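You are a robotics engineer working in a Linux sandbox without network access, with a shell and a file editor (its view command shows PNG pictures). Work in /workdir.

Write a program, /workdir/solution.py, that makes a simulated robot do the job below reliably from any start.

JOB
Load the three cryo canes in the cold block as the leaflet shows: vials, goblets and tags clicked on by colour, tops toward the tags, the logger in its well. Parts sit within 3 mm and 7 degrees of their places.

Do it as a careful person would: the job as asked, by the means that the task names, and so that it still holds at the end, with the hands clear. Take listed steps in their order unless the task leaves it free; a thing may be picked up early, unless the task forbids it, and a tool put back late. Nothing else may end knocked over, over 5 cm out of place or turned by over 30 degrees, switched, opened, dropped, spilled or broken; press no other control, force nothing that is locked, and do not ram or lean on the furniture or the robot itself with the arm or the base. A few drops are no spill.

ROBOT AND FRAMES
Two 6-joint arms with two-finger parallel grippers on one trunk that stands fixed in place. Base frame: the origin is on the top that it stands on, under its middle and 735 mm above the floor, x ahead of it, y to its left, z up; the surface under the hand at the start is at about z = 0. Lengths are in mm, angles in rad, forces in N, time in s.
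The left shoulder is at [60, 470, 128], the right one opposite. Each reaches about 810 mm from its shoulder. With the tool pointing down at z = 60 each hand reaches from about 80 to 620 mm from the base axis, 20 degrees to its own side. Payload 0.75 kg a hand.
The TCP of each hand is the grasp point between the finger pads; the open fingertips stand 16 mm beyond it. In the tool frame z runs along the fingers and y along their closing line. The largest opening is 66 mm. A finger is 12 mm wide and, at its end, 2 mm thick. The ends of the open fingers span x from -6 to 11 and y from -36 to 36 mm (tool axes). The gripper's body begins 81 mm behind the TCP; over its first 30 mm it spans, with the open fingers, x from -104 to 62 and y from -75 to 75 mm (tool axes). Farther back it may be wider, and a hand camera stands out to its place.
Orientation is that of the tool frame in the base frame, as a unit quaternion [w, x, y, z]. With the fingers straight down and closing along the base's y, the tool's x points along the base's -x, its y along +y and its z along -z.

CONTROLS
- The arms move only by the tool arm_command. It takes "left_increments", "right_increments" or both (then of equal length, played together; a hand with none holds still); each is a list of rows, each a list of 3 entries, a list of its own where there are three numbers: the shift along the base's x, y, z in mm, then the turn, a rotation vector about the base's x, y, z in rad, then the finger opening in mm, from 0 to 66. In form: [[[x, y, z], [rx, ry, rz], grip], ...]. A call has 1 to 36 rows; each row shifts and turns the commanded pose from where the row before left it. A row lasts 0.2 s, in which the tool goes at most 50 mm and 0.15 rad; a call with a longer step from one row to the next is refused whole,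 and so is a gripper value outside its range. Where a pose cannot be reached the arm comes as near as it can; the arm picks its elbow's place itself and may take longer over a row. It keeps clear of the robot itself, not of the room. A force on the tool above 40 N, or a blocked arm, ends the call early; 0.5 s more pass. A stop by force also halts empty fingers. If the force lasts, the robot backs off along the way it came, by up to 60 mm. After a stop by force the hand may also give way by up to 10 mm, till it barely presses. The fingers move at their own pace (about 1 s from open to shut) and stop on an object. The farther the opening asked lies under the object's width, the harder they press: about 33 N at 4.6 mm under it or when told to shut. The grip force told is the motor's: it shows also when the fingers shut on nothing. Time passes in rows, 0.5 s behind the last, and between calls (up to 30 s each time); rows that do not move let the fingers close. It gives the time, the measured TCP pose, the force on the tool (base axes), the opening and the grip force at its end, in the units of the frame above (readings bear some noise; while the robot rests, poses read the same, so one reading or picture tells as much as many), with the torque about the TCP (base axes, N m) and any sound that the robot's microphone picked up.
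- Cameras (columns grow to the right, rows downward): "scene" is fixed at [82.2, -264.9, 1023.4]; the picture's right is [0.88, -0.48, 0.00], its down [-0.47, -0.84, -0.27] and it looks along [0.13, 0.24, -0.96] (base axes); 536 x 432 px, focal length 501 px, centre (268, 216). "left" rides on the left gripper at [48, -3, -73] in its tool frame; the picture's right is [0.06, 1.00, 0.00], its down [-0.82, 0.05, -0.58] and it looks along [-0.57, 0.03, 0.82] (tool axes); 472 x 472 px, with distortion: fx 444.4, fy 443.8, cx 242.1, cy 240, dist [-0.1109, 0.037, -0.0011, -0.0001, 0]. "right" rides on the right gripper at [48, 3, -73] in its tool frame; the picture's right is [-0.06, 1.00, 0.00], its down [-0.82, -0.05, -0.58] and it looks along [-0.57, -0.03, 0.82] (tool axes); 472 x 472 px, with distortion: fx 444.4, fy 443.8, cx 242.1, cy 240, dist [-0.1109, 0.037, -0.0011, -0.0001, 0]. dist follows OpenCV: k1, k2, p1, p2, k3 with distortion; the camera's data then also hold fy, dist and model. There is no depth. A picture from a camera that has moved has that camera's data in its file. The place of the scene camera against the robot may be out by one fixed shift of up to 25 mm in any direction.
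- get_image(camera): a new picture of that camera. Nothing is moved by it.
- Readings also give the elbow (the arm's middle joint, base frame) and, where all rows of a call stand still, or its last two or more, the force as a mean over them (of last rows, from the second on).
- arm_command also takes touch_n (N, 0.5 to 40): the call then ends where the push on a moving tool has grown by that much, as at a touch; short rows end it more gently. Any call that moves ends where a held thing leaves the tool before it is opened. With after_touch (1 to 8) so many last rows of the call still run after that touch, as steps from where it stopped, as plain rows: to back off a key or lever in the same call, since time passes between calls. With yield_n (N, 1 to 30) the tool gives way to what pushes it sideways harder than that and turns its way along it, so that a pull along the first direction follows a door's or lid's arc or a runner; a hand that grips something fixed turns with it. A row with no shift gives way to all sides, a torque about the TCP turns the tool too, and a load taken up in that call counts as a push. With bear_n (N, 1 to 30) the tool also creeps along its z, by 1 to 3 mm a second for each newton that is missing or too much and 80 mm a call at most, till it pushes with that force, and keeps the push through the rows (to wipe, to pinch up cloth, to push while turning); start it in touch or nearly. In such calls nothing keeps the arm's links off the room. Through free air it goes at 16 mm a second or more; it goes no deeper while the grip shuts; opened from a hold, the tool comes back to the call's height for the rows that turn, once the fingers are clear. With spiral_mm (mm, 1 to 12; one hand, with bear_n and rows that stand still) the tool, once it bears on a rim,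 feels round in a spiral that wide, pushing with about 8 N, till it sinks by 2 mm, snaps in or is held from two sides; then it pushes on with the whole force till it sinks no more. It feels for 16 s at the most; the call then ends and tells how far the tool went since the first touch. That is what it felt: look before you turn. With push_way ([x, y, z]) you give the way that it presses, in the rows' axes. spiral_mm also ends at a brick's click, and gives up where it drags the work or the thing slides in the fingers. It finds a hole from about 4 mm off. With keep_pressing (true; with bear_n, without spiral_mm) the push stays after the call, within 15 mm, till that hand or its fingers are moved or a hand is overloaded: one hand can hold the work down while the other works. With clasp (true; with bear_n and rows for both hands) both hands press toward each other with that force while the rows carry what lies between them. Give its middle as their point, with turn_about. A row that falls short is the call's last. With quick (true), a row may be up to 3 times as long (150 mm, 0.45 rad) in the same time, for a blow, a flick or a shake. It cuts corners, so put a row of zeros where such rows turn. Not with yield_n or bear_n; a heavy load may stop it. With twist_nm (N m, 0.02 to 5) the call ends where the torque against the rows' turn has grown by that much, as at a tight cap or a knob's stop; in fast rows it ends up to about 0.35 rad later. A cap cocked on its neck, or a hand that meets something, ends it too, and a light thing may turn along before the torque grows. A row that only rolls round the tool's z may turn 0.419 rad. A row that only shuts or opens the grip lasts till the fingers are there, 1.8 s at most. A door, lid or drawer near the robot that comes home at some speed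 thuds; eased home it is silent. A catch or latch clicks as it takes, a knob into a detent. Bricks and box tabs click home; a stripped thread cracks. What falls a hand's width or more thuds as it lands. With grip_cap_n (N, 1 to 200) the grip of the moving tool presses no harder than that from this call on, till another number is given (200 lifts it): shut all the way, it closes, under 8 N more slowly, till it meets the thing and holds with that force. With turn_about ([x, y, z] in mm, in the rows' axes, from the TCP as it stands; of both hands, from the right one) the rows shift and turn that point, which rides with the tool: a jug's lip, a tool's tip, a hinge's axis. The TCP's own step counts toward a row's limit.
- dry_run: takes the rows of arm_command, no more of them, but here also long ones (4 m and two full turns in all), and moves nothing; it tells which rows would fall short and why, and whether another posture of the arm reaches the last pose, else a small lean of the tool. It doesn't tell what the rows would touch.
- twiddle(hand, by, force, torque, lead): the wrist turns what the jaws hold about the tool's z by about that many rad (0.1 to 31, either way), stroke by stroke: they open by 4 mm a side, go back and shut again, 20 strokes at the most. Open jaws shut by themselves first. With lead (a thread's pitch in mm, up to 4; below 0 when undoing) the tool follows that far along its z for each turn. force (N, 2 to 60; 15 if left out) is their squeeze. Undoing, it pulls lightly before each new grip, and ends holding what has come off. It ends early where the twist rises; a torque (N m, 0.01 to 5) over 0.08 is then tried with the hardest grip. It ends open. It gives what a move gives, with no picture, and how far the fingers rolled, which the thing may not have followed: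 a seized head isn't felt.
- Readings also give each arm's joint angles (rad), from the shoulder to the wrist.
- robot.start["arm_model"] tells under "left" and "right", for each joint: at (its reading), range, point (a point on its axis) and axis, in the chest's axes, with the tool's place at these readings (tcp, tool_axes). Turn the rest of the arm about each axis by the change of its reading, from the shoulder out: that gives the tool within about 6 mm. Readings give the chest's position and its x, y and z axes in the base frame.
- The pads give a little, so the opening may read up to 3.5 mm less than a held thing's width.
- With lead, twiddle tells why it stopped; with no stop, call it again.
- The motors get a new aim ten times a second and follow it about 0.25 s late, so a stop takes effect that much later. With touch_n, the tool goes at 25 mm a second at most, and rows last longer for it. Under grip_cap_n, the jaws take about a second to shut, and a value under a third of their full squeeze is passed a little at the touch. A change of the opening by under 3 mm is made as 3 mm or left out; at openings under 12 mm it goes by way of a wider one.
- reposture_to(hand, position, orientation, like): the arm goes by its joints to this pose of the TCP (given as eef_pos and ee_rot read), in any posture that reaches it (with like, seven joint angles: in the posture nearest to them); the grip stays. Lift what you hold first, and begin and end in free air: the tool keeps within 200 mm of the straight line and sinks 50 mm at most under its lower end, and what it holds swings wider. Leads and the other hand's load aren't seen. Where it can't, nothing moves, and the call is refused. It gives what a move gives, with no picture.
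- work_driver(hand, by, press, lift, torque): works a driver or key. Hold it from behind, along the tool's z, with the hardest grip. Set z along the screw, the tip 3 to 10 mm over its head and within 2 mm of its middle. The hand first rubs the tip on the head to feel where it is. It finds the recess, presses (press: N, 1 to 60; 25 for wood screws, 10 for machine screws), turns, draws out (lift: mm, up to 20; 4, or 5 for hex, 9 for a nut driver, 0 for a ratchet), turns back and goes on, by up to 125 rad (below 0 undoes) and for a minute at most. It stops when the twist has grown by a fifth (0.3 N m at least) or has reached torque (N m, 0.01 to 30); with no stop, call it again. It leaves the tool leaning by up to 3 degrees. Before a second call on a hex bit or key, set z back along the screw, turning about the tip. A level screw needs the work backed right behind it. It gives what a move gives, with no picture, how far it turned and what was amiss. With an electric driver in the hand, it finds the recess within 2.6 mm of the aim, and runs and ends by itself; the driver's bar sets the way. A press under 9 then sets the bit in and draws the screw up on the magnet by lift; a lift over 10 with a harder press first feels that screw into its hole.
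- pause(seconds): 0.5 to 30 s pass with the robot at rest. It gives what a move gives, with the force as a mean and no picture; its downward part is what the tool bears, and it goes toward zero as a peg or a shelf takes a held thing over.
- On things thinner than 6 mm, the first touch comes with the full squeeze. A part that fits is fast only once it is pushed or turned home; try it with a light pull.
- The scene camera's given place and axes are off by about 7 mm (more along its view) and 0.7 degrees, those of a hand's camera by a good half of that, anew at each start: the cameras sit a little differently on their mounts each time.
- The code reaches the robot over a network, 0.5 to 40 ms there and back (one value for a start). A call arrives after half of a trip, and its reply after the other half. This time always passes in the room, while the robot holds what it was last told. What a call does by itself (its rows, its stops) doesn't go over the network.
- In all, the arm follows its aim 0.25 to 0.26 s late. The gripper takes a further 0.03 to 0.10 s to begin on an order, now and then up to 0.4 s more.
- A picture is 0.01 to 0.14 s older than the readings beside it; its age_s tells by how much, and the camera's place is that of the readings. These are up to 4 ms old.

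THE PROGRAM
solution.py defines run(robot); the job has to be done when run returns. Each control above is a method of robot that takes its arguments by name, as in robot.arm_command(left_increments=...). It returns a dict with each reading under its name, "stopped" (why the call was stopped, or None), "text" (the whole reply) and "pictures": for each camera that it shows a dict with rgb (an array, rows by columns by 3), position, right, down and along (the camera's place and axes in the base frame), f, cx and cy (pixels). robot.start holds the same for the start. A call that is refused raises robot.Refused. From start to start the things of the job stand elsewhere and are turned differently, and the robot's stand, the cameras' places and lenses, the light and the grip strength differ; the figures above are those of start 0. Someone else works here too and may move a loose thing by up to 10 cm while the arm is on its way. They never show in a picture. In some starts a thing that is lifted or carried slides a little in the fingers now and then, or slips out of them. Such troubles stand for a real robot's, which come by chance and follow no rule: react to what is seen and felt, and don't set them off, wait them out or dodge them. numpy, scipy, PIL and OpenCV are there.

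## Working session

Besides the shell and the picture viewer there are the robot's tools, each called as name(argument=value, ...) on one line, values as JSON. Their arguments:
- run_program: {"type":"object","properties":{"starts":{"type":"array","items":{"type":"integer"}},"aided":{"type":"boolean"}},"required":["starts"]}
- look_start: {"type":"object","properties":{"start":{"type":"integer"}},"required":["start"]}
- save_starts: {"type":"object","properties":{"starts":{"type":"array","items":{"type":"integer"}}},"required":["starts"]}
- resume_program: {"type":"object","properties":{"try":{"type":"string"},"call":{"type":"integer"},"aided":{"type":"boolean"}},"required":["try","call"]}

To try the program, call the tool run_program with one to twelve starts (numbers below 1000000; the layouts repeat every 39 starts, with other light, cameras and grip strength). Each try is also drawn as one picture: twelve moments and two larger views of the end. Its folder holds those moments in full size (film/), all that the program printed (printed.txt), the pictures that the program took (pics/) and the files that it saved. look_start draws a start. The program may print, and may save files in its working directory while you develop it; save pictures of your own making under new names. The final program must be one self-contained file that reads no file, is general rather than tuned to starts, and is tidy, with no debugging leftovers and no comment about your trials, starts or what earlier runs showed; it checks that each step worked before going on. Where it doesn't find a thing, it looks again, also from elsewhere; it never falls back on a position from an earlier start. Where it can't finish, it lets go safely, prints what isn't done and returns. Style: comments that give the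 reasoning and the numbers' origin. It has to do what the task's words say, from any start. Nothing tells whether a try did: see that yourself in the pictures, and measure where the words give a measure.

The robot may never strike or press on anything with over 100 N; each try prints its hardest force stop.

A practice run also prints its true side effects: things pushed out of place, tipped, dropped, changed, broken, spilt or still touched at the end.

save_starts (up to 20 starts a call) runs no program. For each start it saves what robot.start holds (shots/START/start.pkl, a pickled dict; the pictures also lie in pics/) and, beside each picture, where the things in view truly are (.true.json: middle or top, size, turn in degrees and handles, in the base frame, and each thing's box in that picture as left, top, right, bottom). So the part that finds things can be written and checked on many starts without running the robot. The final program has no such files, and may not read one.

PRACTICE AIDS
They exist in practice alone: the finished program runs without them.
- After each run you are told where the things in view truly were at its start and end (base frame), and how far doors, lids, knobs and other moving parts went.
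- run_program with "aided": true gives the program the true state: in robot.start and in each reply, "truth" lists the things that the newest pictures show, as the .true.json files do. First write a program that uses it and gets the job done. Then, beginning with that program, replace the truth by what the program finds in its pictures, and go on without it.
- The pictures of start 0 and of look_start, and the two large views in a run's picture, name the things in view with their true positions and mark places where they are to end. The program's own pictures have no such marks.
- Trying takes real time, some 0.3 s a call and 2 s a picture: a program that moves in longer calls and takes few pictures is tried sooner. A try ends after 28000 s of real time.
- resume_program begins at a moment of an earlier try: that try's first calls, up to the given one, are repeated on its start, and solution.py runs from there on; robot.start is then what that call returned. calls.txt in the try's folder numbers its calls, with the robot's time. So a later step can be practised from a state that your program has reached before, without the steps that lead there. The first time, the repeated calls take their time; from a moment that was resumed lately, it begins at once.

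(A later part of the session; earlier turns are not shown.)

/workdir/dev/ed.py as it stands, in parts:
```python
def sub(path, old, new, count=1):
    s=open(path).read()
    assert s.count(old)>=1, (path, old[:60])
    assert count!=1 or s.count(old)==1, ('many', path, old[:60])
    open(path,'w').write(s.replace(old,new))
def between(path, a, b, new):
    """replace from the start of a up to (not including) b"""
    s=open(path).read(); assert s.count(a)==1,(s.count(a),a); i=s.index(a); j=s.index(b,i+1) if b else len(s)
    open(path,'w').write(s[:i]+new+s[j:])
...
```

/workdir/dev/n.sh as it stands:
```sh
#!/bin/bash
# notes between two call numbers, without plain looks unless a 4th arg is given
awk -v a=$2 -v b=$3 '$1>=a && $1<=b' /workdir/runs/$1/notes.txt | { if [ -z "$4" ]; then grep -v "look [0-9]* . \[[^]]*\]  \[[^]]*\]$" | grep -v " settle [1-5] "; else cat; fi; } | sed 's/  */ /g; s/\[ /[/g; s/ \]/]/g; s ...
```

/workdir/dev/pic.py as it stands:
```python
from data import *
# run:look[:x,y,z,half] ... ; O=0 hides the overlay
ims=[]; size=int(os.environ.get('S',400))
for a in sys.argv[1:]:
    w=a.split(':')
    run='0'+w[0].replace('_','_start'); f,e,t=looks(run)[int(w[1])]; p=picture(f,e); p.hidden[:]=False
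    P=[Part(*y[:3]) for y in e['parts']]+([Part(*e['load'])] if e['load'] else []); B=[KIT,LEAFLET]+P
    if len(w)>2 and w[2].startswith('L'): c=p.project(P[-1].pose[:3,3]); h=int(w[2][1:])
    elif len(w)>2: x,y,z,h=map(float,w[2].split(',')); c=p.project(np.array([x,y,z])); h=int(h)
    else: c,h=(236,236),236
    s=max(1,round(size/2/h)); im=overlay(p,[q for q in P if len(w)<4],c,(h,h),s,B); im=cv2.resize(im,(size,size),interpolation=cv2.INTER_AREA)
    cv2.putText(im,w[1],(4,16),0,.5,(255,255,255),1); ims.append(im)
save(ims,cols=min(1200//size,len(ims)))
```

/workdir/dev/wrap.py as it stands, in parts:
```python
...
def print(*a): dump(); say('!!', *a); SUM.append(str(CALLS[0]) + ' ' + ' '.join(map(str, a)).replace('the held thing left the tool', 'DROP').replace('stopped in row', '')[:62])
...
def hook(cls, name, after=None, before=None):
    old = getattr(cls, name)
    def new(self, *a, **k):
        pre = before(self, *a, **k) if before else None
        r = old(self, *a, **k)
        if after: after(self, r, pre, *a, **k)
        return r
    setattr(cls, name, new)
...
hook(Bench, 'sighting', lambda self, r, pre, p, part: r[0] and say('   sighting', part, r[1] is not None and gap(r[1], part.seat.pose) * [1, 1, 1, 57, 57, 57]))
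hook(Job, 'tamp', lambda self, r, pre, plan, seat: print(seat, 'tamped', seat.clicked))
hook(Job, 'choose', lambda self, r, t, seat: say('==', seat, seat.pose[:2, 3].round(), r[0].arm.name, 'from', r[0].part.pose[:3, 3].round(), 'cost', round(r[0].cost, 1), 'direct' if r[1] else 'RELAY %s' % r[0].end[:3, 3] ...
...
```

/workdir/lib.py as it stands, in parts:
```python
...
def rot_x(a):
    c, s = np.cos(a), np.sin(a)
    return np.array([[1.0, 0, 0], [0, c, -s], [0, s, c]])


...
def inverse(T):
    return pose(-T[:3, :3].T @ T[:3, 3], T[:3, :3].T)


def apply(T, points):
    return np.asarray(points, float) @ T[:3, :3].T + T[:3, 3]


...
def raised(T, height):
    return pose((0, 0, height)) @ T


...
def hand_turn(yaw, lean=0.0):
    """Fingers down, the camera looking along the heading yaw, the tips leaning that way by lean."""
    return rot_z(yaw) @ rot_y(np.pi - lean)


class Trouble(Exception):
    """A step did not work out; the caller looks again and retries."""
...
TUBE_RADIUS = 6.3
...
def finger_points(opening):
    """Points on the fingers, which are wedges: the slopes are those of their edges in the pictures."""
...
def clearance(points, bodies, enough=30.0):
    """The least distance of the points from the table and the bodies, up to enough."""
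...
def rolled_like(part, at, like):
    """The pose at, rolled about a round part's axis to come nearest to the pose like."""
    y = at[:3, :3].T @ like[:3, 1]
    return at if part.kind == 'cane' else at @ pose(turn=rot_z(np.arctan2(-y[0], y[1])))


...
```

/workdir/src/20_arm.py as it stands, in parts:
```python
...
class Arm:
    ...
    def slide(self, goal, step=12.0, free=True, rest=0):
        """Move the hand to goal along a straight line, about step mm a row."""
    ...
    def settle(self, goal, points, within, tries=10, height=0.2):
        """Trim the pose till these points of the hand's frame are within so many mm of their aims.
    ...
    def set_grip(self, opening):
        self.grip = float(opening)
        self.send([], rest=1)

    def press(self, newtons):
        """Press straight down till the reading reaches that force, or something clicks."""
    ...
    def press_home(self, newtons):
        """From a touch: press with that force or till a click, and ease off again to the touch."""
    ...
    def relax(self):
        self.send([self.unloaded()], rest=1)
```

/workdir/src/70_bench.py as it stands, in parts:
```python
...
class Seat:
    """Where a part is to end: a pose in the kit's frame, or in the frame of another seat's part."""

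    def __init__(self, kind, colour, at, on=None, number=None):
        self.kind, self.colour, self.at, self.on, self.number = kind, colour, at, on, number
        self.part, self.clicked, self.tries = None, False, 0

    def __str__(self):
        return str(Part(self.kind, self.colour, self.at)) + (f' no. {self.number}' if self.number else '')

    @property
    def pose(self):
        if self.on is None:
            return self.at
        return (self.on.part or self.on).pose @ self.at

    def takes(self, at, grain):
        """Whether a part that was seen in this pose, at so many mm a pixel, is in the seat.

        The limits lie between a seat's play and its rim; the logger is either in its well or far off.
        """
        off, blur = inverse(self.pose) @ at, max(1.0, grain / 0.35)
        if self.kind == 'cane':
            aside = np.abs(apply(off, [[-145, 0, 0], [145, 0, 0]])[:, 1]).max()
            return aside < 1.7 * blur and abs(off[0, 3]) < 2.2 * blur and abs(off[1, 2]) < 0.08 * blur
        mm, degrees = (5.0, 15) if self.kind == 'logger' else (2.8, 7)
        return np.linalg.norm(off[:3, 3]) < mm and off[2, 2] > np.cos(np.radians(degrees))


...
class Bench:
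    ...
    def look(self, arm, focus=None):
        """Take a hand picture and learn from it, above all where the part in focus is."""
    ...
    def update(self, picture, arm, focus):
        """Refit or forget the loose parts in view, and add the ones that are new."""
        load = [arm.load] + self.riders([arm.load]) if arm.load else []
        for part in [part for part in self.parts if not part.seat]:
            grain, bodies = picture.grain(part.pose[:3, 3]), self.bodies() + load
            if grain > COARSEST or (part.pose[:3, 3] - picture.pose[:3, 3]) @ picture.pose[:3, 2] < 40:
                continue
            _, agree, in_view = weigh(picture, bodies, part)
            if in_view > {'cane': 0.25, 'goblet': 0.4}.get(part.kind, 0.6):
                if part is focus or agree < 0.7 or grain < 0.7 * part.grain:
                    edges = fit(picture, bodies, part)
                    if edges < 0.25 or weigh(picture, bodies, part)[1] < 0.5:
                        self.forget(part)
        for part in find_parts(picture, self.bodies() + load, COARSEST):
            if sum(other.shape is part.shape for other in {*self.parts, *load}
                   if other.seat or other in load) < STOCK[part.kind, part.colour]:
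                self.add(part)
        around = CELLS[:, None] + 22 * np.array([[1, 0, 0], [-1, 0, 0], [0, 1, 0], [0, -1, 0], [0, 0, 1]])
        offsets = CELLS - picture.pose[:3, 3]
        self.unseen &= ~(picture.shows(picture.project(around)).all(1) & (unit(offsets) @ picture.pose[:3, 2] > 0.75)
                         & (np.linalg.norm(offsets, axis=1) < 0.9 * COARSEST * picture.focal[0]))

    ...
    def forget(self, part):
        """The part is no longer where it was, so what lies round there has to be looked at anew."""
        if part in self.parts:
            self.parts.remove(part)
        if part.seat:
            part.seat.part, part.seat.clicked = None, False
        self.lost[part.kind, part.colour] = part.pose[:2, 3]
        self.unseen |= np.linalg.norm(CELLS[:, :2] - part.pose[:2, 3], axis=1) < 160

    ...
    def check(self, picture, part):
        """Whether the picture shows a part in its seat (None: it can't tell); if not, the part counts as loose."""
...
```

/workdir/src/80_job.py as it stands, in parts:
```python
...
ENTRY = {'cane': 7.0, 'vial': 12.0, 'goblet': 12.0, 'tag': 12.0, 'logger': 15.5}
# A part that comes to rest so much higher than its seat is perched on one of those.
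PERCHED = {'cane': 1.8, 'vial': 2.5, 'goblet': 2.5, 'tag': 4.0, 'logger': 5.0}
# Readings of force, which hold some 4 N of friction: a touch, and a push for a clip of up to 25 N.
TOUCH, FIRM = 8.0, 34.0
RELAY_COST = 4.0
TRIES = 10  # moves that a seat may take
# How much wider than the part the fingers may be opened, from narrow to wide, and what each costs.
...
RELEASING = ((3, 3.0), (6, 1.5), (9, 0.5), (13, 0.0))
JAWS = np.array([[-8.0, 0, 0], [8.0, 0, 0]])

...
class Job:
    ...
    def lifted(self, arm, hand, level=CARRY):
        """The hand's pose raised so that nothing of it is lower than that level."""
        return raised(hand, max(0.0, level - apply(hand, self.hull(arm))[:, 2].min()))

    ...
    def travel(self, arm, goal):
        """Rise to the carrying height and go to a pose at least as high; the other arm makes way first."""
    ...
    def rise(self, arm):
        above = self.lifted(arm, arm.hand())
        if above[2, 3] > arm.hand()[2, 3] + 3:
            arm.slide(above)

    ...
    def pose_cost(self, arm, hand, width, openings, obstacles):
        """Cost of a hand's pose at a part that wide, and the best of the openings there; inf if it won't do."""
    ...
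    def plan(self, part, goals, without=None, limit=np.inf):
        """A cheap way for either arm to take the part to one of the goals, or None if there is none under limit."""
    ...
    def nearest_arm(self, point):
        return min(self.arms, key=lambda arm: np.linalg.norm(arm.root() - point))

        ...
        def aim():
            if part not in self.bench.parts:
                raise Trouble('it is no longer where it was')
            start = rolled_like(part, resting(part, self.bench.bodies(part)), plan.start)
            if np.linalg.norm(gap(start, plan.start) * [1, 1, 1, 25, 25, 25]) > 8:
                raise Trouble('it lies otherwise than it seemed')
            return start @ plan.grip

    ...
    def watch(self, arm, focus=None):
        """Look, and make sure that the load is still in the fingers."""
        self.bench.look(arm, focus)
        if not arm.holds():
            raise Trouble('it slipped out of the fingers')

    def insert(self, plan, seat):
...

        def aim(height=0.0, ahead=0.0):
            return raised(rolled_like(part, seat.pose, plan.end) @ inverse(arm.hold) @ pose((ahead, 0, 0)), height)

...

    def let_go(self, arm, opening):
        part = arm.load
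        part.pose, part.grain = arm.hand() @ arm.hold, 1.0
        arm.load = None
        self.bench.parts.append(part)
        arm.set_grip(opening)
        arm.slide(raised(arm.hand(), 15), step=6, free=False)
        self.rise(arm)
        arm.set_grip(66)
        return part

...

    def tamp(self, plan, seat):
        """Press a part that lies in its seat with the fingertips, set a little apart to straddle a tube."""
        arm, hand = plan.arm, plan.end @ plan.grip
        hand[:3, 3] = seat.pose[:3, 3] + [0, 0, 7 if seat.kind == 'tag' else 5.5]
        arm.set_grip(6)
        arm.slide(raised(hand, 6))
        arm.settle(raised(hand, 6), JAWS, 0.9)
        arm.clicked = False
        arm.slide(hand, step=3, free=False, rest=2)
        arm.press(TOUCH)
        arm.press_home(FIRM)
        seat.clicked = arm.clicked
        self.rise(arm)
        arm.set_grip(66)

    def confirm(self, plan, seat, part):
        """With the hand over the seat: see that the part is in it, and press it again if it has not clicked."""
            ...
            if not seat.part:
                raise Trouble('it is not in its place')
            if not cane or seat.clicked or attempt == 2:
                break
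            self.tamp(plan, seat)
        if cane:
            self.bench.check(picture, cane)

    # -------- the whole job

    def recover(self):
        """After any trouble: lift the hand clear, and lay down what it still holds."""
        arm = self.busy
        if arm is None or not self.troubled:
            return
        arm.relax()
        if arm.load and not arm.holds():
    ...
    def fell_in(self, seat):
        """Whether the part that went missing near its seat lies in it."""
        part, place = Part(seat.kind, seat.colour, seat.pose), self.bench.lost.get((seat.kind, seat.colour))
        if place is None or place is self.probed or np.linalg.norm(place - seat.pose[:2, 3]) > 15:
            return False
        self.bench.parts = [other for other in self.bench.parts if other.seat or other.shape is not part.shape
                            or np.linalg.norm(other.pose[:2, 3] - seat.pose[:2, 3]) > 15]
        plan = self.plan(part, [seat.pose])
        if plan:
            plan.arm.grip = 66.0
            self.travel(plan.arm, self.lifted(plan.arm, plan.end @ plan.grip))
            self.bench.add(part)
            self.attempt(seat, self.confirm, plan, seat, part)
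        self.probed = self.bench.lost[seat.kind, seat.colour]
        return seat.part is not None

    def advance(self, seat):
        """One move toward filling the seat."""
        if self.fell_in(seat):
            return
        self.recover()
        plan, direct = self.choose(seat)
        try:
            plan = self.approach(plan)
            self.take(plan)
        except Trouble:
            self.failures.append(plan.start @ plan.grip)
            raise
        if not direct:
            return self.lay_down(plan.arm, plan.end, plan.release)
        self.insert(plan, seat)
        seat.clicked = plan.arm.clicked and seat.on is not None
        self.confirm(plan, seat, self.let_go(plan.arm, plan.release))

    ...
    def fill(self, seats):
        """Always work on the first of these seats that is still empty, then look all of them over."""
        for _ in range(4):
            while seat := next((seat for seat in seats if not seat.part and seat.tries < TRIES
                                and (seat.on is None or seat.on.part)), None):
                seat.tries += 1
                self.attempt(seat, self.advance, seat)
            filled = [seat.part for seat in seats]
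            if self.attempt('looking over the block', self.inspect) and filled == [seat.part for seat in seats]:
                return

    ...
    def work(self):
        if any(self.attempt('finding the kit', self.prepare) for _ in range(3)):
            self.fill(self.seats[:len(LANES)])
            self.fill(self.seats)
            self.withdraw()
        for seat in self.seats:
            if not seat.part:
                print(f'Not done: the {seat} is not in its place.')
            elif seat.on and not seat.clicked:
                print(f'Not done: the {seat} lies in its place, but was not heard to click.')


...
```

View /workdir/v/a.png

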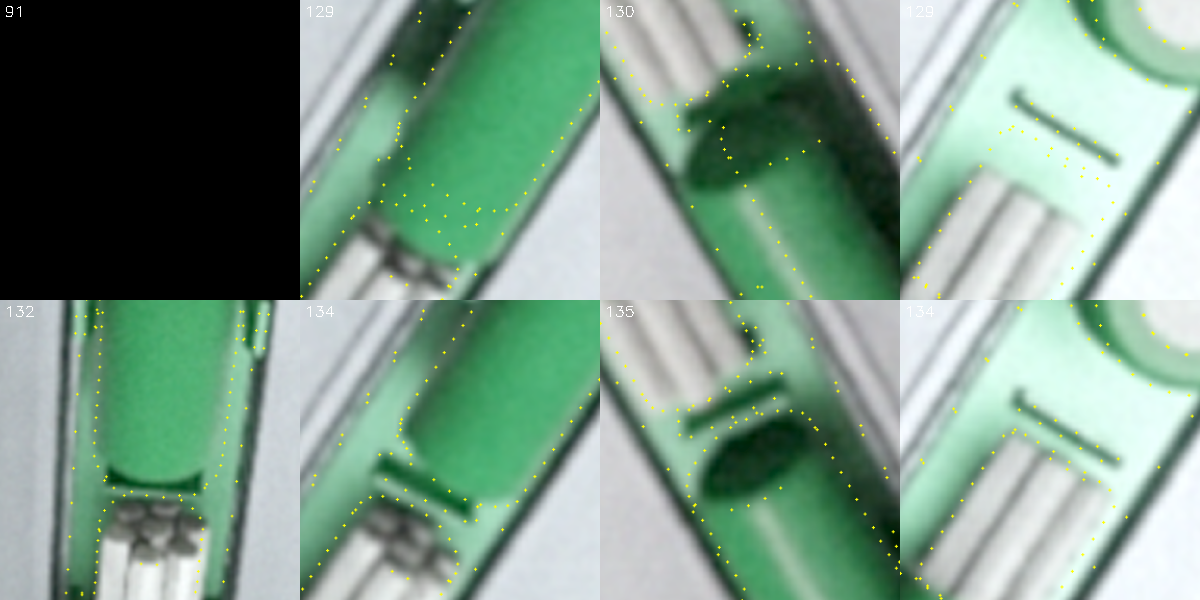

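```bash
cd /workdir && W=200 dev/n.sh 017_start55 850 975 all | grep -v sighting; cat src/60_room.py; python - <<'E'
import pickle,glob,collections
c=collections.Counter()
for f in glob.glob('/workdir/runs/01[3-7]_*/log.pkl'):
    for e in pickle.load(open(f,'rb')):
        if e['kind']=='call' and e['r'].get('heard'): c[e['name'],str(e['r']['heard'])]+=1
print(c)
E
```

```text
850 look 104 l [205. 156. 47.] [-0.1 -0.3 -0.] hold 0.72 [-0.6 0.1 -2.8] [0.7 0.4 -89.3] 
852 press 8.0 calls 1 F [2.9 -3. 11.6] moved [-0. -0.1 -0.4] at [205.3 154.1 38.8]
853 heard snap
853 press 34.0 calls 1 F [2.6 -4.5 16.3] clicked moved [-0.4 0.6 -1.3] at [204.9 154.8 37.5]
859 look 105 l [203. 157. 63.] [0.2 0.3 0.1]
859 == blue tag [240. 156.] left from [365. 165. 15.] cost 0.0 direct [0. 0. -2.8] 29 lean [0, 0] t 754 0.0
861 look 106 l [351. 173. 64.] [-0.1 0.1 -0.1]
865 look 107 l [364. 165. 29.] [-0.3 -0.1 0.4]
872 look 108 l [240. 157. 68.] [0.4 0.1 -0.4] hold 0.74 [-1.2 0. -3.9] [0.6 -0.2 -89.4] 
874 look 109 l [240. 157. 47.] [-0. -0.2 -0.] hold 0.7 [-1.2 0. -3.8] [0.2 -0.1 -89.8] 
875 look 110 l [240. 157. 47.] [0. -0. -0.2] hold 0.68 [-1.4 0. -3.5] [-0.2 -0.2 -89.7] 
876 press 8.0 calls 0 F [-2.7 4.9 22.6] moved [0. 0. 0.] at [240.1 153.9 45.]
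877 look 111 l [240. 155. 42.] [-0. 0. 0.2] hold 0.68 [-1.6 0. -3.6] [-1.7 -0.2 -88.3] 
880 look 112 l [240. 156. 48.] [0.1 -0. -0.] hold 0.56 [-1.4 0. -3.7] [-3.1 -0.4 -86.9] 
883 settle 3 0.7 [0.4 -0.5 1.]
884 look 113 l [240. 158. 48.] [-0.2 0.1 -0.] hold 0.58 [-1.4 0. -3.7] [-3.2 -0.4 -86.8] 
885 press 8.0 calls 0 F [-2.8 4.6 22.2] moved [0. 0. 0.] at [240.7 155.5 44.1]
886 look 114 l [240. 157. 40.] [0.2 0. 0.1] hold 0.57 [-1. 0.1 -4.9] [-3.7 -0.3 -86.3] 
889 look 115 l [239. 159. 45.] [-0.1 -0.1 -0.] hold 0.62 [-1. 0.1 -4.9] [-3.8 -0.3 -86.2] 
890 settle 1 0.6 [-0.5 -0.4 0.]
891 look 116 l [239. 159. 45.] [0.1 0.2 -0.] hold 0.57 [-1. 0.1 -4.9] [-3.7 -0.3 -86.3] 
892 press 8.0 calls 0 F [-2.8 5.4 21.4] moved [0. 0. 0.] at [240.6 156.5 43.]
896 press 34.0 calls 4 F [1.9 -5. 35.] moved [-1.5 2.7 -5.3] at [239.1 159.1 37.7]
898 look 117 l [239. 160. 33.] [-0.1 -0.2 0.1] hold 0.46 [-1. 0.1 -4.9] [-3.7 -0.3 -86.3] 
901 look 118 l [238. 157. 46.] [-0.2 0.1 -0.1] hold 0.51 [-1. 0.1 -4.9] [-3.7 -0.3 -86.3] 
903 settle 2 0.2 [0.2 0.1 -0.2]
904 look 119 l [241. 156. 46.] [0.3 -0.1 0.1] hold 0.85 [1.8 -0.1 -9.4] [23.4 -0.5 -66.6] 
905 press 8.0 calls 0 F [-5. 8.4 18.1] moved [0. 0. 0.] at [240.9 155.6 43.9]
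906 look 120 l [240. 157. 34.] [-0.2 -0.3 -0.2] hold 0.73 [1.5 -0.1 -9.8] [24. -0.5 -66.] 
907 !! blue tag: it has slid in the fingers
912 look 121 l [363. 167. 63.] [0.3 0.3 -0.] hold 0.71 [1.5 -0.1 -9.9] [24.1 -0.5 -65.9] 
914 press 7.0 calls 0 F [-5. 4.7 14.2] moved [0. 0. 0.] at [362.8 166.2 20.]
919 look 122 l [356. 168. 68.] [-0.1 -0.1 0.]
919 == blue tag [241. 157.] left from [362. 165. 15.] cost 0.0 direct [0. 0. -2.8] 29 lean [0, 0] t 814 0.0
921 look 123 l [350. 172. 64.] [-0.2 0.3 0.1]
925 look 124 l [362. 164. 28.] [0.1 0. 0.1]
930 settle 3 0.4 [0.3 -0.3 -0.]
935 look 125 l [242. 156. 67.] [-0. 0. 0.2] hold 0.65 [0.4 0.1 -3.7] [0.8 0.2 -89.1] 
937 look 126 l [241. 155. 47.] [0.1 -0.1 -0.1] hold 0.59 [0.4 0. -3.6] [0.4 0.4 -89.4] 
941 settle 4 0.6 [-0.1 0.5 -0.5]
942 look 127 l [241. 157. 46.] [-0.2 -0.2 -0.1] hold 0.62 [0.4 0. -3.5] [0.3 0.5 -89.4] 
943 press 8.0 calls 0 F [-3.1 6.1 23.4] moved [0. 0. 0.] at [241.5 156.1 45.7]
944 look 128 l [242. 156. 42.] [0.2 0.2 0.] hold 0.65 [0.3 0.1 -3.5] [-1.3 0.6 -88.5] 
947 look 129 l [241. 156. 47.] [-0. 0.2 -0.1] hold 0.6 [0.3 0.1 -3.4] [-1.7 0.6 -88.2] 
949 settle 2 0.3 [-0.1 0.2 -0.5]
950 look 130 l [241. 157. 47.] [-0. -0.2 0.1] hold 0.54 [0.3 0.1 -3.4] [-1.7 0.6 -88.2] 
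951 press 8.0 calls 0 F [-3.3 3.9 21.7] moved [0. 0. 0.] at [242.4 156.6 44.7]
952 look 131 l [243. 156. 41.] [0. 0. 0.1] hold 0.6 [0.1 0.1 -3.6] [-2.6 0.6 -87.3] 
955 look 132 l [239. 160. 47.] [0.1 -0.1 -0.1] hold 0.54 [0.1 0.1 -3.6] [-2.6 0.6 -87.3] 
956 settle 1 0.8 [-0.2 -0.7 0.6]
957 look 133 l [240. 158. 47.] [-0.2 0.3 -0.1] hold 0.58 [0.3 0.1 -3.7] [-3.3 0.7 -86.6] 
958 press 8.0 calls 0 F [-3.1 4.7 22.1] moved [0. 0. 0.] at [241.1 157.4 44.1]
959 look 134 l [241. 157. 41.] [0.1 -0.1 0.4] hold 0.71 [1.3 0.2 -5.8] [-1.9 0.8 -88.] 
962 look 135 l [241. 154. 46.] [-0.2 0. -0.3] hold 0.68 [1.3 0.1 -5.7] [-1.7 1. -88.] 
964 settle 2 0.6 [0.3 -0.3 1.8]
965 look 136 l [243. 154. 46.] [-0.1 0. -0.2] hold 0.67 [1.3 0.1 -5.8] [-1.8 1.2 -87.9] 
966 press 8.0 calls 0 F [0.9 0.2 7.5] moved [0. 0. 0.] at [241.2 154.5 38.9]
968 heard snap
968 press 34.0 calls 2 F [2.5 -2.5 19.4] clicked moved [0.4 0.6 -1.1] at [241.6 155.1 37.8]
974 look 137 l [245. 150. 66.] [0.1 -0. -0.]
974 == green tag [277. 156.] left from [428. 102. 15.] cost 0.0 direct [0. 0. -2.8] 29 lean [0, 0] t 864 0.0

# ---------------------------------------------------------------- room for the hand

def finger_points(opening):
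    """Points on the fingers, which are wedges: the slopes are those of their edges in the pictures."""
    back = np.array([0, 2, 4, 7, 10, 13, 17, 22, 28, 36, 46, 58, 72, 88.0])[:, None, None]
    xs = -5 - 0.365 * back + np.linspace(0, 1, 5)[:, None] * (10 + 0.565 * back)
    ys = np.minimum(opening / 2 + 0.1 * back + np.array([0, 0.5, 1]) * (2.2 + 0.33 * back), 75)
    one = np.stack(np.broadcast_arrays(xs, ys, -back), -1).reshape(-1, 3)
    return np.r_[one, one * [1, -1, 1]]


# The gripper's body as the task gives it, kept as wide up to the wrist, and the camera on it.
BODY_POINTS = np.array([*itertools.product(np.linspace(-108, 59, 9), np.linspace(-75, 75, 8), (-97, -127, -160)),
                        *itertools.product((-50, 50), (-50, 50), (-200, -250)),
                        *itertools.product((30, 64), (-22, 0, 22), (-76, -97))], float)


def clearance(points, bodies, enough=30.0):
    """The least distance of the points from the table and the bodies, up to enough."""
    low, high = points.min(0), points.max(0)
    least = min(low[2], enough)
    for body in bodies:
        origin = body.pose[:3, 3]
        if least >= 0 and np.linalg.norm(origin - np.clip(origin, low, high)) < body.shape.reach + least:
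            local = (points - origin) @ body.pose[:3, :3]
            near = ((local > body.shape.bounds[0] - least) & (local < body.shape.bounds[1] + least)).all(1)
            if near.any():
                least = body.shape.distance(local[near], least).min()
    return least


def comfortable(q):
    return q is not None and (q > PLAN_LOWEST).all() and (q < PLAN_HIGHEST).all()


def outline_points(part):
    """Points over a part's surface, in its own frame."""
    return part.shape.edges(np.array([300.0, 0, 0]))[::3, :3]


def robot_feet(base):
    """The arms' feet and the pole between them, as the scene pictures show them."""
    rods = [rod('black', 42, 0, 900)] + [rod('black', 105, 0, 25, *shoulder(side)[:2]) for side in SIDES.values()]
    return Body(Shape(rods=rods), base)


# ---------------------------------------------------------------- ways to hold a part

def twins(part, at, tilts=(0,)):
    """The poses that are as good as this one: rolled about a round part's axis.

    A part that lies keeps its y axis level, or tilts it by so many degrees.
    """
    if part.kind == 'cane':
        return [at]
    rolls = range(0, 360, 20) if abs(at[2, 2]) > 0.7 else [side + tilt for tilt in tilts for side in (0, 180)]
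    return [at @ pose(turn=rot_z(roll)) for roll in np.radians(rolls)]


def rolled_like(part, at, like):
    """The pose at, rolled about a round part's axis to come nearest to the pose like."""
    y = at[:3, :3].T @ like[:3, 1]
    return at if part.kind == 'cane' else at @ pose(turn=rot_z(np.arctan2(-y[0], y[1])))


def grips(part):
    """Poses of the hand in the part's frame, each with the width that it grips and a cost."""
    width = 2 * part.radius
    if part.kind == 'cane':
        # The lane's rims leave no room beside the strip, so a cane is held by a pair of prongs.
        prongs = [x + a * GOBLET_PRONGS for x in GOBLET_SEATS for a in (-1, 1)] if part.colour == 'green' else \
                 [x + a * VIAL_PRONGS for x in VIAL_SEATS for a in (-1, 1)]
        return [(pose((x, 0, 5.5 + 5 * abs(np.sin(lean))), hand_turn(yaw, lean)), width, abs(x) / 25)
                for x in prongs if abs(x) < 45 for yaw in (0, np.pi) for lean in np.radians(range(-24, 25, 8))]
    # The fingertips reach 2.8 mm past the axis; a part that lies in a narrow place allows only less.
    middle, reach = {'vial': (0, 18), 'goblet': (0, 33), 'tag': (0, 0), 'logger': (9, 9)}[part.kind]
    across = [(pose((0, 0, middle + shift), hand_turn(0, lean)) @ pose((0, 0, depth)), width, abs(shift) / 9 + extra)
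              for shift in range(-reach, reach + 1, 3) for lean in np.radians(np.arange(-180, 180, 7.5))
              for depth, extra in ((2.8, 0), (1.2, 3)) if not (extra and (part.stands or shift % 6))]
    if part.stands or part.kind == 'goblet':
        return across
    # Where there is no room beside it, it can be taken by its ends.
    length = np.ptp(part.shape.bounds[:, 2])
    return across + [(pose(turn=rot_y(np.pi / 2) @ rot_z(yaw) @ rot_y(lean)) @ pose((0, 0, 1.2)), length, 5)
                     for yaw in (np.pi / 2, -np.pi / 2) for lean in np.radians(range(-24, 25, 12))]
Counter({('arm_command', 'snap'): 259})
```

```bash
cd /workdir/dev && S=600 python pic.py 17_55:108:240,150,40,150 17_55:109:240,150,40,150
```

```text
(no output)
```

View /workdir/v/a.png

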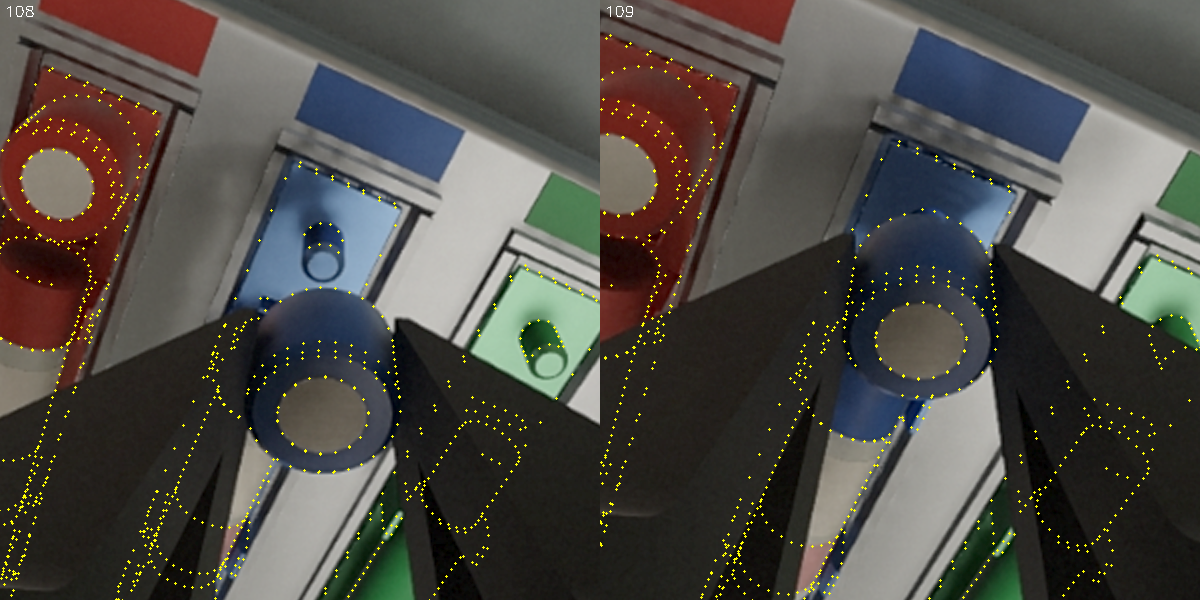

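```bash
cd /workdir && cat src/50_find.py; cat dev/ed.py
```

```text
# ---------------------------------------------------------------- finding the parts

WORK_AREA = np.array([[20, -620], [640, 620]])  # the mat and as far round it as a part may get
COARSEST = 1.0  # mm per pixel at which a part can still be told


def ground(points, bodies):
    """Height of what lies under each point."""
    eye = np.r_[points[:, :2].mean(0), 1e5]
    rays = unit(np.c_[points[:, :2], np.zeros(len(points))] - eye)
    return eye[2] + cast(eye, rays, bodies)[0] * rays[:, 2]


def resting(part, bodies):
    """The part's pose when it is let down on the bodies where it is; loose round parts would roll from under it."""
    bodies = [body for body in bodies if not isinstance(body, Part) or body.seat or body.kind == 'cane']
    middle, (low, high) = part.pose[:3, 3], part.shape.bounds[:, part.long_axis]
    if part.stands:
        disc = middle + 0.6 * part.radius * np.array([[1, 0, 0], [-1, 0, 0], [0, 1, 0], [0, -1, 0], [0, 0, 0]])
        return pose(np.r_[middle[:2], np.median(ground(disc, bodies)) + high],
                    rot_x(0 if part.pose[2, 2] > 0 else np.pi))
    along, aside = np.linspace(low + 2, high - 2, 2 * int(high / 2.5)), np.array([-0.3, 0, 0.3]) * part.radius
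    points = np.stack(np.broadcast_arrays(along[:, None], aside, 0), -1) @ rot_z(part.heading()).T + middle
    belly = 0 if part.kind == 'cane' else np.sqrt(part.radius ** 2 - aside ** 2)
    heights = (ground(points.reshape(-1, 3), bodies).reshape(-1, 3) + belly).max(1)
    # It lies on the two points, one each side of its middle, that hold the middle highest.
    back, front = along < 0, along >= 0
    slopes = (heights[front] - heights[back, None]) / (along[front] - along[back, None])
    middles = heights[front] - slopes * along[front]
    best = np.unravel_index((middles - 1e-3 * np.abs(slopes)).argmax(), middles.shape)
    return part.laid(np.r_[middle[:2], middles[best]], part.heading(), np.clip(slopes[best], -0.35, 0.35))


class Patch:
    """The hues seen round a place, against those that the other bodies would show there."""

    def __init__(self, picture, others, middle, radius):
        self.picture, self.eye = picture, picture.pose[:3, 3]
        self.step = max(1.0, radius / 45)
        offsets = np.arange(-radius, radius, self.step)
        flat = np.stack(np.meshgrid(offsets, offsets), -1).reshape(-1, 2)
        across = unit(np.cross(middle - self.eye, picture.pose[:3, 0]))
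        points = middle + flat @ [across, unit(np.cross(across, middle - self.eye))]
        self.pixels, self.rays = picture.project(points), unit(points - self.eye)
        self.shown = picture.shows(self.pixels) & (self.rays @ picture.pose[:3, 2] > 0.6)
        self.seen = picture.at(picture.hues, self.pixels)
        self.depth, material, _, _ = cast(self.eye, self.rays, others)
        self.without = AGREE[material, self.seen]

    def draw(self, part):
        """Where the part lies in the patch, where it would be seen, and its material there."""
        depth, material, _ = part.shape.cast(apply(inverse(part.pose), self.eye), self.rays @ part.pose[:3, :3])
        return np.isfinite(depth), (depth < self.depth) & self.shown, material

    def centre_on(self, part, hue, pixel):
        """Shift the part, level, till what it shows of that hue has its middle at the pixel."""
        _, seen, material = self.draw(part)
        seen &= HUE_OF[material] == hue
        if seen.any():
            aim, now = self.picture.on_level([pixel, self.pixels[seen].mean(0)], part.pose[2, 3])
            part.pose[:3, 3] += aim - now

    def weigh(self, part):
        """The mm2 that the part explains, how well its worst hue agrees, and how much of it is in view."""
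        covered, seen, material = self.draw(part)
        agree, hues = AGREE[material, self.seen], HUE_OF[material]
        shares = [agree[seen & (hues == hue)].mean() for hue in HUES[:-1] if np.sum(seen & (hues == hue)) > 15]
        if not shares:
            return 0.0, 0.0, 0.0
        coloured = covered & (hues != GREY)
        return (agree - self.without)[seen].sum() * self.step ** 2, min(shares), seen[coloured].mean()


def weigh(picture, bodies, part):
    reach = np.abs(part.shape.bounds).max() + 6
    return Patch(picture, [b for b in bodies if b is not part], part.pose[:3, 3], reach).weigh(part)


def fit(picture, bodies, part, mm=2.5, degrees=5.0):
    """Fit a part that is at rest to the picture's edges; returns the share of its edges found."""
    others = [b for b in bodies if b is not part]
    for share in (1.0, 0.5):
        part.pose = resting(part, others)
        yaw = degrees * share * 25 / max(25, np.abs(part.shape.bounds).max())
        doubt = spread((mm * share, mm * share, 0.8), (yaw / 3, yaw / 3, yaw))
        match = Match(picture, others + [part], [part], {part: doubt})
    if not part.stands:
        part.pose = part.laid(part.pose[:3, 3], part.heading(), np.arcsin(part.pose[2, part.long_axis]))
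    if part.kind == 'goblet':
        turn_to_straws(picture, part)
    part.grain = picture.grain(part.pose[:3, 3])
    return match.score


def cane_colour(picture, bodies, cane):
    """For each mm along a cane and beyond: how far it shows the cane's colour (1) or another one (-1)."""
    along, eye = np.arange(-435.0, 436), picture.pose[:3, 3]
    points = apply(cane.pose, [[x, y, STRIP] for y in (-7.4, -3, 3, 7.4) for x in along])
    pixels, rays = picture.project(points), unit(points - eye)
    depth, material, _, _ = cast(eye, rays, [body for body in bodies if body is not cane])
    shown = (picture.shows(pixels) & (rays @ picture.pose[:3, 2] > 0.6)
             & (depth > np.linalg.norm(points - eye, axis=1) - 3))
    seen = picture.at(picture.hues, pixels)
    gains = (AGREE[MATERIAL[cane.colour + ' cane'], seen] - AGREE[material, seen]) * shown
    return along, gains.reshape(4, -1).mean(0)


def fit_cane(picture, bodies, cane):
    """Fit a cane of which only the line is known; returns the share of its edges found, 0 if no end is in view.

    Its prongs repeat, so edges alone would also fit some centimetres off. It is first slid to where
    it covers most of its colour, and then turned the way in which its prongs fit better.
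    """
    fit(picture, bodies, cane, 3.0, 8.0)
    along, gains = cane_colour(picture, bodies, cane)
    shifts, totals = along[145:-145], np.convolve(gains, np.ones(291), 'valid')
    shift = shifts[totals.argmax()]
    pinned = totals.max() - totals[np.abs(shifts - shift) > 10].max() > 2.5
    start, tries = cane.pose @ pose((shift, 0, 0)), []
    for turn in (0, np.pi):
        cane.pose = start @ pose(turn=rot_z(turn))
        edges = fit(picture, bodies, cane, 1.2, 2.0)
        tries.append((edges * (abs((inverse(start) @ cane.pose)[0, 3]) < 5), cane.pose))
    edges, cane.pose = max(tries, key=lambda t: t[0])
    return edges * pinned


def straws_show(picture, at):
    """How much the place where a goblet's straws would be is streaked, and brighter than its flanks."""
    axis, toward = at[:3, 2], unit(picture.pose[:3, 3] - apply(at, [0, 0, 52]))
    aside = unit(np.cross(axis, toward))
    line = apply(at, [[0, 0, z] for z in (49, 50.5, 52, 53.5, 55)]) + 4 * np.cross(aside, axis)
    pixels = picture.project(line[:, None] + np.arange(-7.5, 7.6, 0.5)[:, None] * aside)
    if not picture.shows(pixels).all():
        return None
    levels = np.median(np.log(picture.sample(pixels).min(2) + 8), axis=0)
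    streaks = np.median(np.abs(levels[:-6] + levels[6:] - 2 * levels[3:-3]))
    return streaks, levels[8:-8].mean() - max(levels[:3].mean(), levels[-3:].mean())


def turn_to_straws(picture, goblet):
    """A goblet's green tube looks the same from both ends, so see at which one the straws are."""
    turned = goblet.pose @ pose((0, 0, -13.8), rot_y(np.pi) @ rot_z(np.pi))
    here, there = (straws_show(picture, at) for at in (goblet.pose, turned))
    weight = picture.grain(turned[:3, 3]) ** -2
    goblet.straws += weight * sum(sign * np.clip(seen[0] + 0.2 * seen[1] - 0.06, -0.06, 0.15)
                                  for sign, seen in ((1, here), (-1, there)) if seen is not None)
    if goblet.straws < 0:
        goblet.pose, goblet.straws = turned, -goblet.straws


def stray_blobs(picture, bodies, coarsest):
    """Patches of colour that no known body accounts for: hue, pixels and the height under them."""
    step = 1 if picture.grain(np.r_[picture.pose[:2, 3], 0]) > 0.6 else 2
    pixels, eye = picture.grid(step), picture.pose[:3, 3]
    hues = np.where(picture.shows(pixels), picture.at(picture.hues, pixels), GREY)
    # Glare pales stretches of the red cane to pink; a vial's pink is far smaller.
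    _, labels, stats, _ = cv2.connectedComponentsWithStats(((hues == RED) | (hues == PINK)).astype(np.uint8))
    large = stats[:, cv2.CC_STAT_AREA] * (step * picture.grain(np.r_[eye[:2], MAT_TOP])) ** 2 > 1200
    if not any(body.shape is PART_SHAPES['cane', 'red'] for body in bodies):
        hues[(hues == PINK) & large[labels]] = RED
    asked = hues < PINK
    if not asked.any():
        return []
    rays = picture.rays(pixels[asked])
    depth, material, _, _ = cast(eye, rays, bodies)
    points, expected, grain = np.zeros((*hues.shape, 3)), np.full(hues.shape, GREY), np.zeros(hues.shape)
    points[asked], expected[asked] = eye + rays * depth[:, None], HUE_OF[material]
    grain[asked] = depth / picture.focal[0]
    inside = ((points[..., :2] > WORK_AREA[0]) & (points[..., :2] < WORK_AREA[1])).all(2) & (grain < coarsest)
    inside[asked] &= material != MATERIAL['paper']
    blobs = []
    for hue in HUES[:PINK]:
        known = cv2.dilate(((hues == hue) & (expected == hue)).astype(np.uint8), np.ones((7, 7), np.uint8))
        count, labels = cv2.connectedComponents(((hues == hue) & inside & (known == 0)).astype(np.uint8))
        areas = np.bincount(labels.ravel(), (step * grain.ravel()) ** 2)
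        blobs += [(areas[k], hue, pixels[labels == k], np.median(points[labels == k, 2]))
                  for k in range(1, count) if (15 if hue == YELLOW else 45) < areas[k] < 7000]
    return [blob[1:] for blob in sorted(blobs, key=lambda blob: -blob[0])]


def guesses(picture, bodies, hue, pixels, floor):
    """Parts at rest that might make this blob, each with the pixel to centre it on, if any."""
    points, colour = picture.on_level(pixels, floor + 7), list(HUE)[hue]
    middle = points.mean(0)
    long = np.r_[np.linalg.eigh(np.cov(points[:, :2].T))[1][:, 1], 0]
    ends = np.percentile((points - middle) @ long, [0.5, 99.5])
    # Each option is a kind, a turn, and a point of its axis that lies at a given pixel.
    options = []
    if np.ptp(ends) > 40:
        # Only one end of a long thing may be in view, so each end is tried.
        for way, (kind, reach) in itertools.product((1, -1), (('goblet', (-60, 46)), ('cane', (-145, 145)))):
            options += [(kind, np.arctan2(*way * long[1::-1]), at, picture.project(middle + end * long))
                        for at, end in zip(reach[::way], ends)]
    if np.ptp(ends) < 70:
        # Two caps that touch make one long blob, so its ends are tried as well as its middle.
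        spots = [middle + (end - 6 * np.sign(end)) * long for end in ends if np.ptp(ends) > 26 and hue != YELLOW]
        for pixel in [pixels.mean(0)] + [picture.project(spot) for spot in spots]:
            for kind, at, step in (('vial', 18, 12), ('tag', 0, 20), ('logger', 14, 15)):
                options += [(kind, heading, at, pixel) for heading in np.radians(np.arange(0, 360, step))]
            options += [('tag', rot_x(0), 0, pixel), ('tag', rot_x(np.pi), 0, pixel), ('logger', rot_x(0), 14, pixel)]
    for kind, turn, at, pixel in options:
        if (kind, colour) not in STOCK or kind == 'cane' and any(b.shape is PART_SHAPES[kind, colour] for b in bodies):
            continue
        part = Part(kind, colour, np.eye(4))
        part.pose = part.laid((0, 0, floor + 7), turn) if np.isscalar(turn) else pose((0, 0, floor + 7), turn)
        for settled in (False, True):
            if settled:
                part.pose = resting(part, bodies)
            anchor = part.pose[:3, 3] + at * part.pose[:3, part.long_axis]
            part.pose[:3, 3] += picture.on_level(pixel, anchor[2])[0] - anchor
        yield part, None if kind in ('goblet', 'cane') else pixel


def find_parts(picture, bodies, coarsest):
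    """The parts that the picture shows and that are not yet among the bodies."""
    found = []
    for hue, pixels, floor in stray_blobs(picture, bodies, coarsest):
        known, patches, stances = bodies + found, {}, {}
        middle = picture.on_level(pixels, floor + 12).mean(0)
        for part, pixel in guesses(picture, known, hue, pixels, floor):
            reach = {'cane': 260, 'goblet': 110, 'tag': 24}.get(part.kind, 48)
            if reach not in patches:
                patches[reach] = Patch(picture, known, middle, reach)
            if pixel is not None:
                patches[reach].centre_on(part, hue, pixel)
            stance = part.kind, round(part.pose[2, 2])
            stances.setdefault(stance, []).append((patches[reach].weigh(part)[0], part))
        ranked = sorted((max(tries, key=lambda t: t[0]) for tries in stances.values()), key=lambda t: -t[0])
        # A small blob that is cut off by the fingers or the border could be part of anything.
        cut = not picture.shows(pixels[:, None] + [[4, 0], [-4, 0], [0, 4], [0, -4]]).all()
        verdicts = []
        for gain, part in ranked[:4]:
            if gain > max(25, 0.5 * ranked[0][0]):
                edges = fit_cane(picture, known, part) if part.kind == 'cane' else fit(picture, known, part, 3.0, 8.0)
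                gain, agree, in_view = weigh(picture, known, part)
                sure = (in_view > {'cane': 0.4, 'goblet': 0.45}.get(part.kind, 0.7) and gain > 40 and agree > 0.5
                        and edges > 0.3 and not (cut and part.kind == 'tag'))
                # Blur widens every blob, which favours the fatter guess; the unusual must do better.
                unusual = part.kind == 'cane' or part.kind in ('tag', 'logger') and part.pose[2, 2] < 0.7
                verdicts.append((gain * (1 + edges) * (0.8 if unusual else 1), sure, part))
        if verdicts:
            _, sure, part = max(verdicts, key=lambda verdict: verdict[0])
            found += [part] * bool(sure)
    return found
def sub(path, old, new, count=1):
    s=open(path).read()
    assert s.count(old)>=1, (path, old[:60])
    assert count!=1 or s.count(old)==1, ('many', path, old[:60])
    open(path,'w').write(s.replace(old,new))
def between(path, a, b, new):
    """replace from the start of a up to (not including) b"""
    s=open(path).read(); assert s.count(a)==1,(s.count(a),a); i=s.index(a); j=s.index(b,i+1) if b else len(s)
    open(path,'w').write(s[:i]+new+s[j:])
H,A,M,S,F,R,B,J=['/workdir/src/'+n+'.py' for n in '10_head 20_arm 30_model 40_see 50_find 60_room 70_bench 80_job'.split()]
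```

```bash
cd /workdir && rm -rf src_bak17 && cp -r src src_bak17 && cat > /tmp/e1.py <<'E'
from ed import *
# --- bench
sub(B, '''    def takes(self, at, grain):''', '''    @property
    def done(self):
        return self.part is not None and (self.clicked or self.on is None)

    def takes(self, at, grain):''')
sub(B, '''        if part.seat:
            part.seat.part, part.seat.clicked = None, False
        self.lost''', '''        if part.seat:
            part.seat.vacate()
        self.lost''')
sub(B, '''    def takes(self, at, grain):''', '''    def vacate(self):
        """The part in it counts as loose again."""
        self.part.seat = self.part.host = None
        self.part, self.clicked = None, False

    def takes(self, at, grain):''')
sub(B, '''        self.forget(part)
        if found is not None:
            part.pose, part.seat, part.host = found, None, None
            self.parts.append(part)
        return False
''', '''        if found is None:
            self.forget(part)
        else:
            part.pose = found
            part.seat.vacate()
        return False
''')
# --- job
sub(J, "'goblet': 2.5, 'tag': 4.0, 'logger': 5.0}", "'goblet': 2.5, 'tag': 2.8, 'logger': 5.0}")
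sub(J, "TRIES = 10  # moves that a seat may take", "TRIES = 12  # moves that a seat may take")
sub(J, '''JAWS = np.array''', '''# How far a seat may be from where it seems, in the hand's frame. One camera leaves most doubt along x.
OFFSETS = np.array(list(itertools.product(np.linspace(-3, 3, 25), np.linspace(-1, 1, 9), [0])))
LIKELY = np.exp(-0.5 * np.sum((OFFSETS / [1.4, 0.6, 1]) ** 2, axis=1))
JAWS = np.array''')
between(J, "        def aim(height=0.0, ahead=0.0):", "    def let_go(", '''        def aim(height=0.0, offset=(0, 0, 0)):
            return raised(rolled_like(part, seat.pose, plan.end) @ inverse(arm.hold) @ pose(offset), height)

        self.travel(arm, self.lifted(arm, aim()))
        self.watch(arm, cane)
        arm.clicked, chances = False, LIKELY.copy()
        for attempt in range(6):
            if clearance(apply(aim(2), finger_points(arm.width)), self.bench.obstacles(), 3) < 0:
                raise Trouble('it has slid in the fingers')
            offset = OFFSETS[chances.argmax()]
            arm.slide(aim(ENTRY[part.kind] + 1, offset), step=8)
            for _ in range(2):
                self.watch(arm, cane)
                arm.settle(aim(ENTRY[part.kind], offset), apply(arm.hold, marks), 0.8)
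            arm.slide(aim(0, offset), step=3, free=False, rest=2)
            arm.press(TOUCH)
            miss = (arm.hand() @ arm.hold)[:3, 3] - seat.pose[:3, 3]
            excess = arm.hand()[2, 3] - aim()[2, 3] - PERCHED[part.kind]
            # A part that has slid down in the fingers seems a little perched, so it gets its push as well.
            if cane and excess < (1.0 if attempt >= 2 else 0):
                arm.press_home(FIRM)
            if arm.clicked or excess < 0:
                return
            # The chamfers would have led it in from about 1.3 mm, so the seat is not where it came down.
            landed = miss[:2] @ arm.hand()[:2, :2]
            chances *= 1 - 0.95 * np.exp(-(np.linalg.norm(OFFSETS[:, :2] - landed, axis=1) / 1.3) ** 4)
            self.watch(arm, cane)
            arm.relax()
        raise Trouble('it did not go into its place')

''')
between(J, "    def tamp(self, plan, seat):", "    # -------- the whole job", '''    def confirm(self, seat, part):
        """With the hand over the seat, see that the part is in it and that its cane has stayed."""
        cane = seat.on and seat.on.part
        part.pose, part.seat, part.host, seat.part = seat.pose, seat, cane, part
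        picture = self.bench.look(self.busy, cane or part)
        if self.bench.check(picture, part) is None and not seat.clicked:
            self.bench.forget(part)
        if cane:
            self.bench.check(picture, cane)
        if not seat.part:
            raise Trouble('it is not in its place')

    def tamp(self, seat):
        """Press a part that lies in its seat with the shut fingers, which cannot slip on it as a grip can."""
        top = pose(seat.pose[:3, 3] + [0, 0, 7 if seat.kind == 'tag' else TUBE_RADIUS])
        arm, obstacles = self.nearest_arm(top[:3, 3]), self.bench.obstacles(seat.part)
        # The fingertips' edge lies across the lane, so that it does not glance off a tube.
        hands = [top @ pose(turn=rot_x(lean) @ hand_turn(yaw))
                 for lean in np.radians((0, -10, 10, -20, 20)) for yaw in (0, np.pi)]
        hand = min(hands, key=lambda hand: self.pose_cost(arm, hand, 0, [(0, 0)], obstacles)[0] + 10 * hand[2, 2])
        arm.grip = 66.0
        self.travel(arm, self.lifted(arm, hand))
        self.bench.look(arm, seat.on.part)
        arm.set_grip(0)
        arm.clicked = False
        try:
            for _ in range(2):
                if not arm.clicked:
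                    arm.slide(raised(hand, 8), step=8)
                    arm.settle(raised(hand, 7), JAWS, 1.2)
                    arm.slide(hand, step=3, free=False, rest=2)
                    arm.press(TOUCH)
                    arm.press_home(FIRM)
        finally:
            seat.clicked = arm.clicked
        self.rise(arm)
        if not seat.clicked:
            # It may lie on an end stop, which no push cures, so it is to be taken out and put in anew.
            seat.vacate()
            raise Trouble('it did not click')

''')
sub(J, "self.attempt(seat, self.confirm, plan, seat, part)", "self.attempt(seat, self.confirm, seat, part)")
sub(J, '''        if self.fell_in(seat):
            return
        self.recover()
''', '''        if seat.part or self.fell_in(seat):
            return self.tamp(seat)
        self.recover()
''')
sub(J, "self.confirm(plan, seat, self.let_go(plan.arm, plan.release))", "self.confirm(seat, self.let_go(plan.arm, plan.release))")
sub(J, "seat for seat in seats if not seat.part and seat.tries < TRIES", "seat for seat in seats if not seat.done and seat.tries < TRIES")
sub(J, '''Always work on the first of these seats that is still empty,''', '''Always work on the first of these seats that is not done,''')
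sub(J, '''            elif seat.on and not seat.clicked:''', '''            elif not seat.done:''')
sub(J, '''        if seat.part or self.fell_in(seat):
            return self.tamp(seat)
''', '''        if seat.part:
            return self.tamp(seat)
        if self.fell_in(seat):
            return
''')
sub('/workdir/dev/wrap.py', "hook(Job, 'tamp', lambda self, r, pre, plan, seat: print(seat, 'tamped', seat.clicked))", "hook(Job, 'tamp', lambda self, r, pre, seat: print(seat, 'tamped', seat.clicked))")
E
PYTHONPATH=dev python /tmp/e1.py && grep -n "\.seat\b" src/70_bench.py src/80_job.py | head -40
```

```text
src/70_bench.py:27:        self.part.seat = self.part.host = None
src/70_bench.py:75:            part.pose = part.host.pose @ part.seat.at
src/70_bench.py:82:        return [part for part in self.parts if (part.kind, part.colour, part.seat) == (kind, colour, None)]
src/70_bench.py:91:        canes = [focus] if focus and focus.seat and focus.kind == 'cane' else []
src/70_bench.py:92:        steady = [KIT] + (canes or [part for part in self.bodies()[2:] if part.seat or part.grain == np.inf])
src/70_bench.py:147:        for part in [part for part in self.parts if not part.seat]:
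src/70_bench.py:159:                   if other.seat or other in load) < STOCK[part.kind, part.colour]:
src/70_bench.py:171:        self.parts = [other for other in self.parts if other.seat or other.colour != part.colour
src/70_bench.py:181:        if part.seat:
src/70_bench.py:182:            part.seat.vacate()
src/70_bench.py:208:        if found is not None and (part.seat.clicked or part.seat.takes(found, picture.grain(found[:3, 3]))):
src/70_bench.py:214:            part.seat.vacate()
src/80_job.py:314:            if not other.seat and any(part.shape.distance(apply(inverse(part.pose), points), 15).min() < 15
src/80_job.py:449:        part.pose, part.seat, part.host, seat.part = seat.pose, seat, cane, part
src/80_job.py:526:        self.bench.parts = [other for other in self.bench.parts if other.seat or other.shape is not part.shape
```

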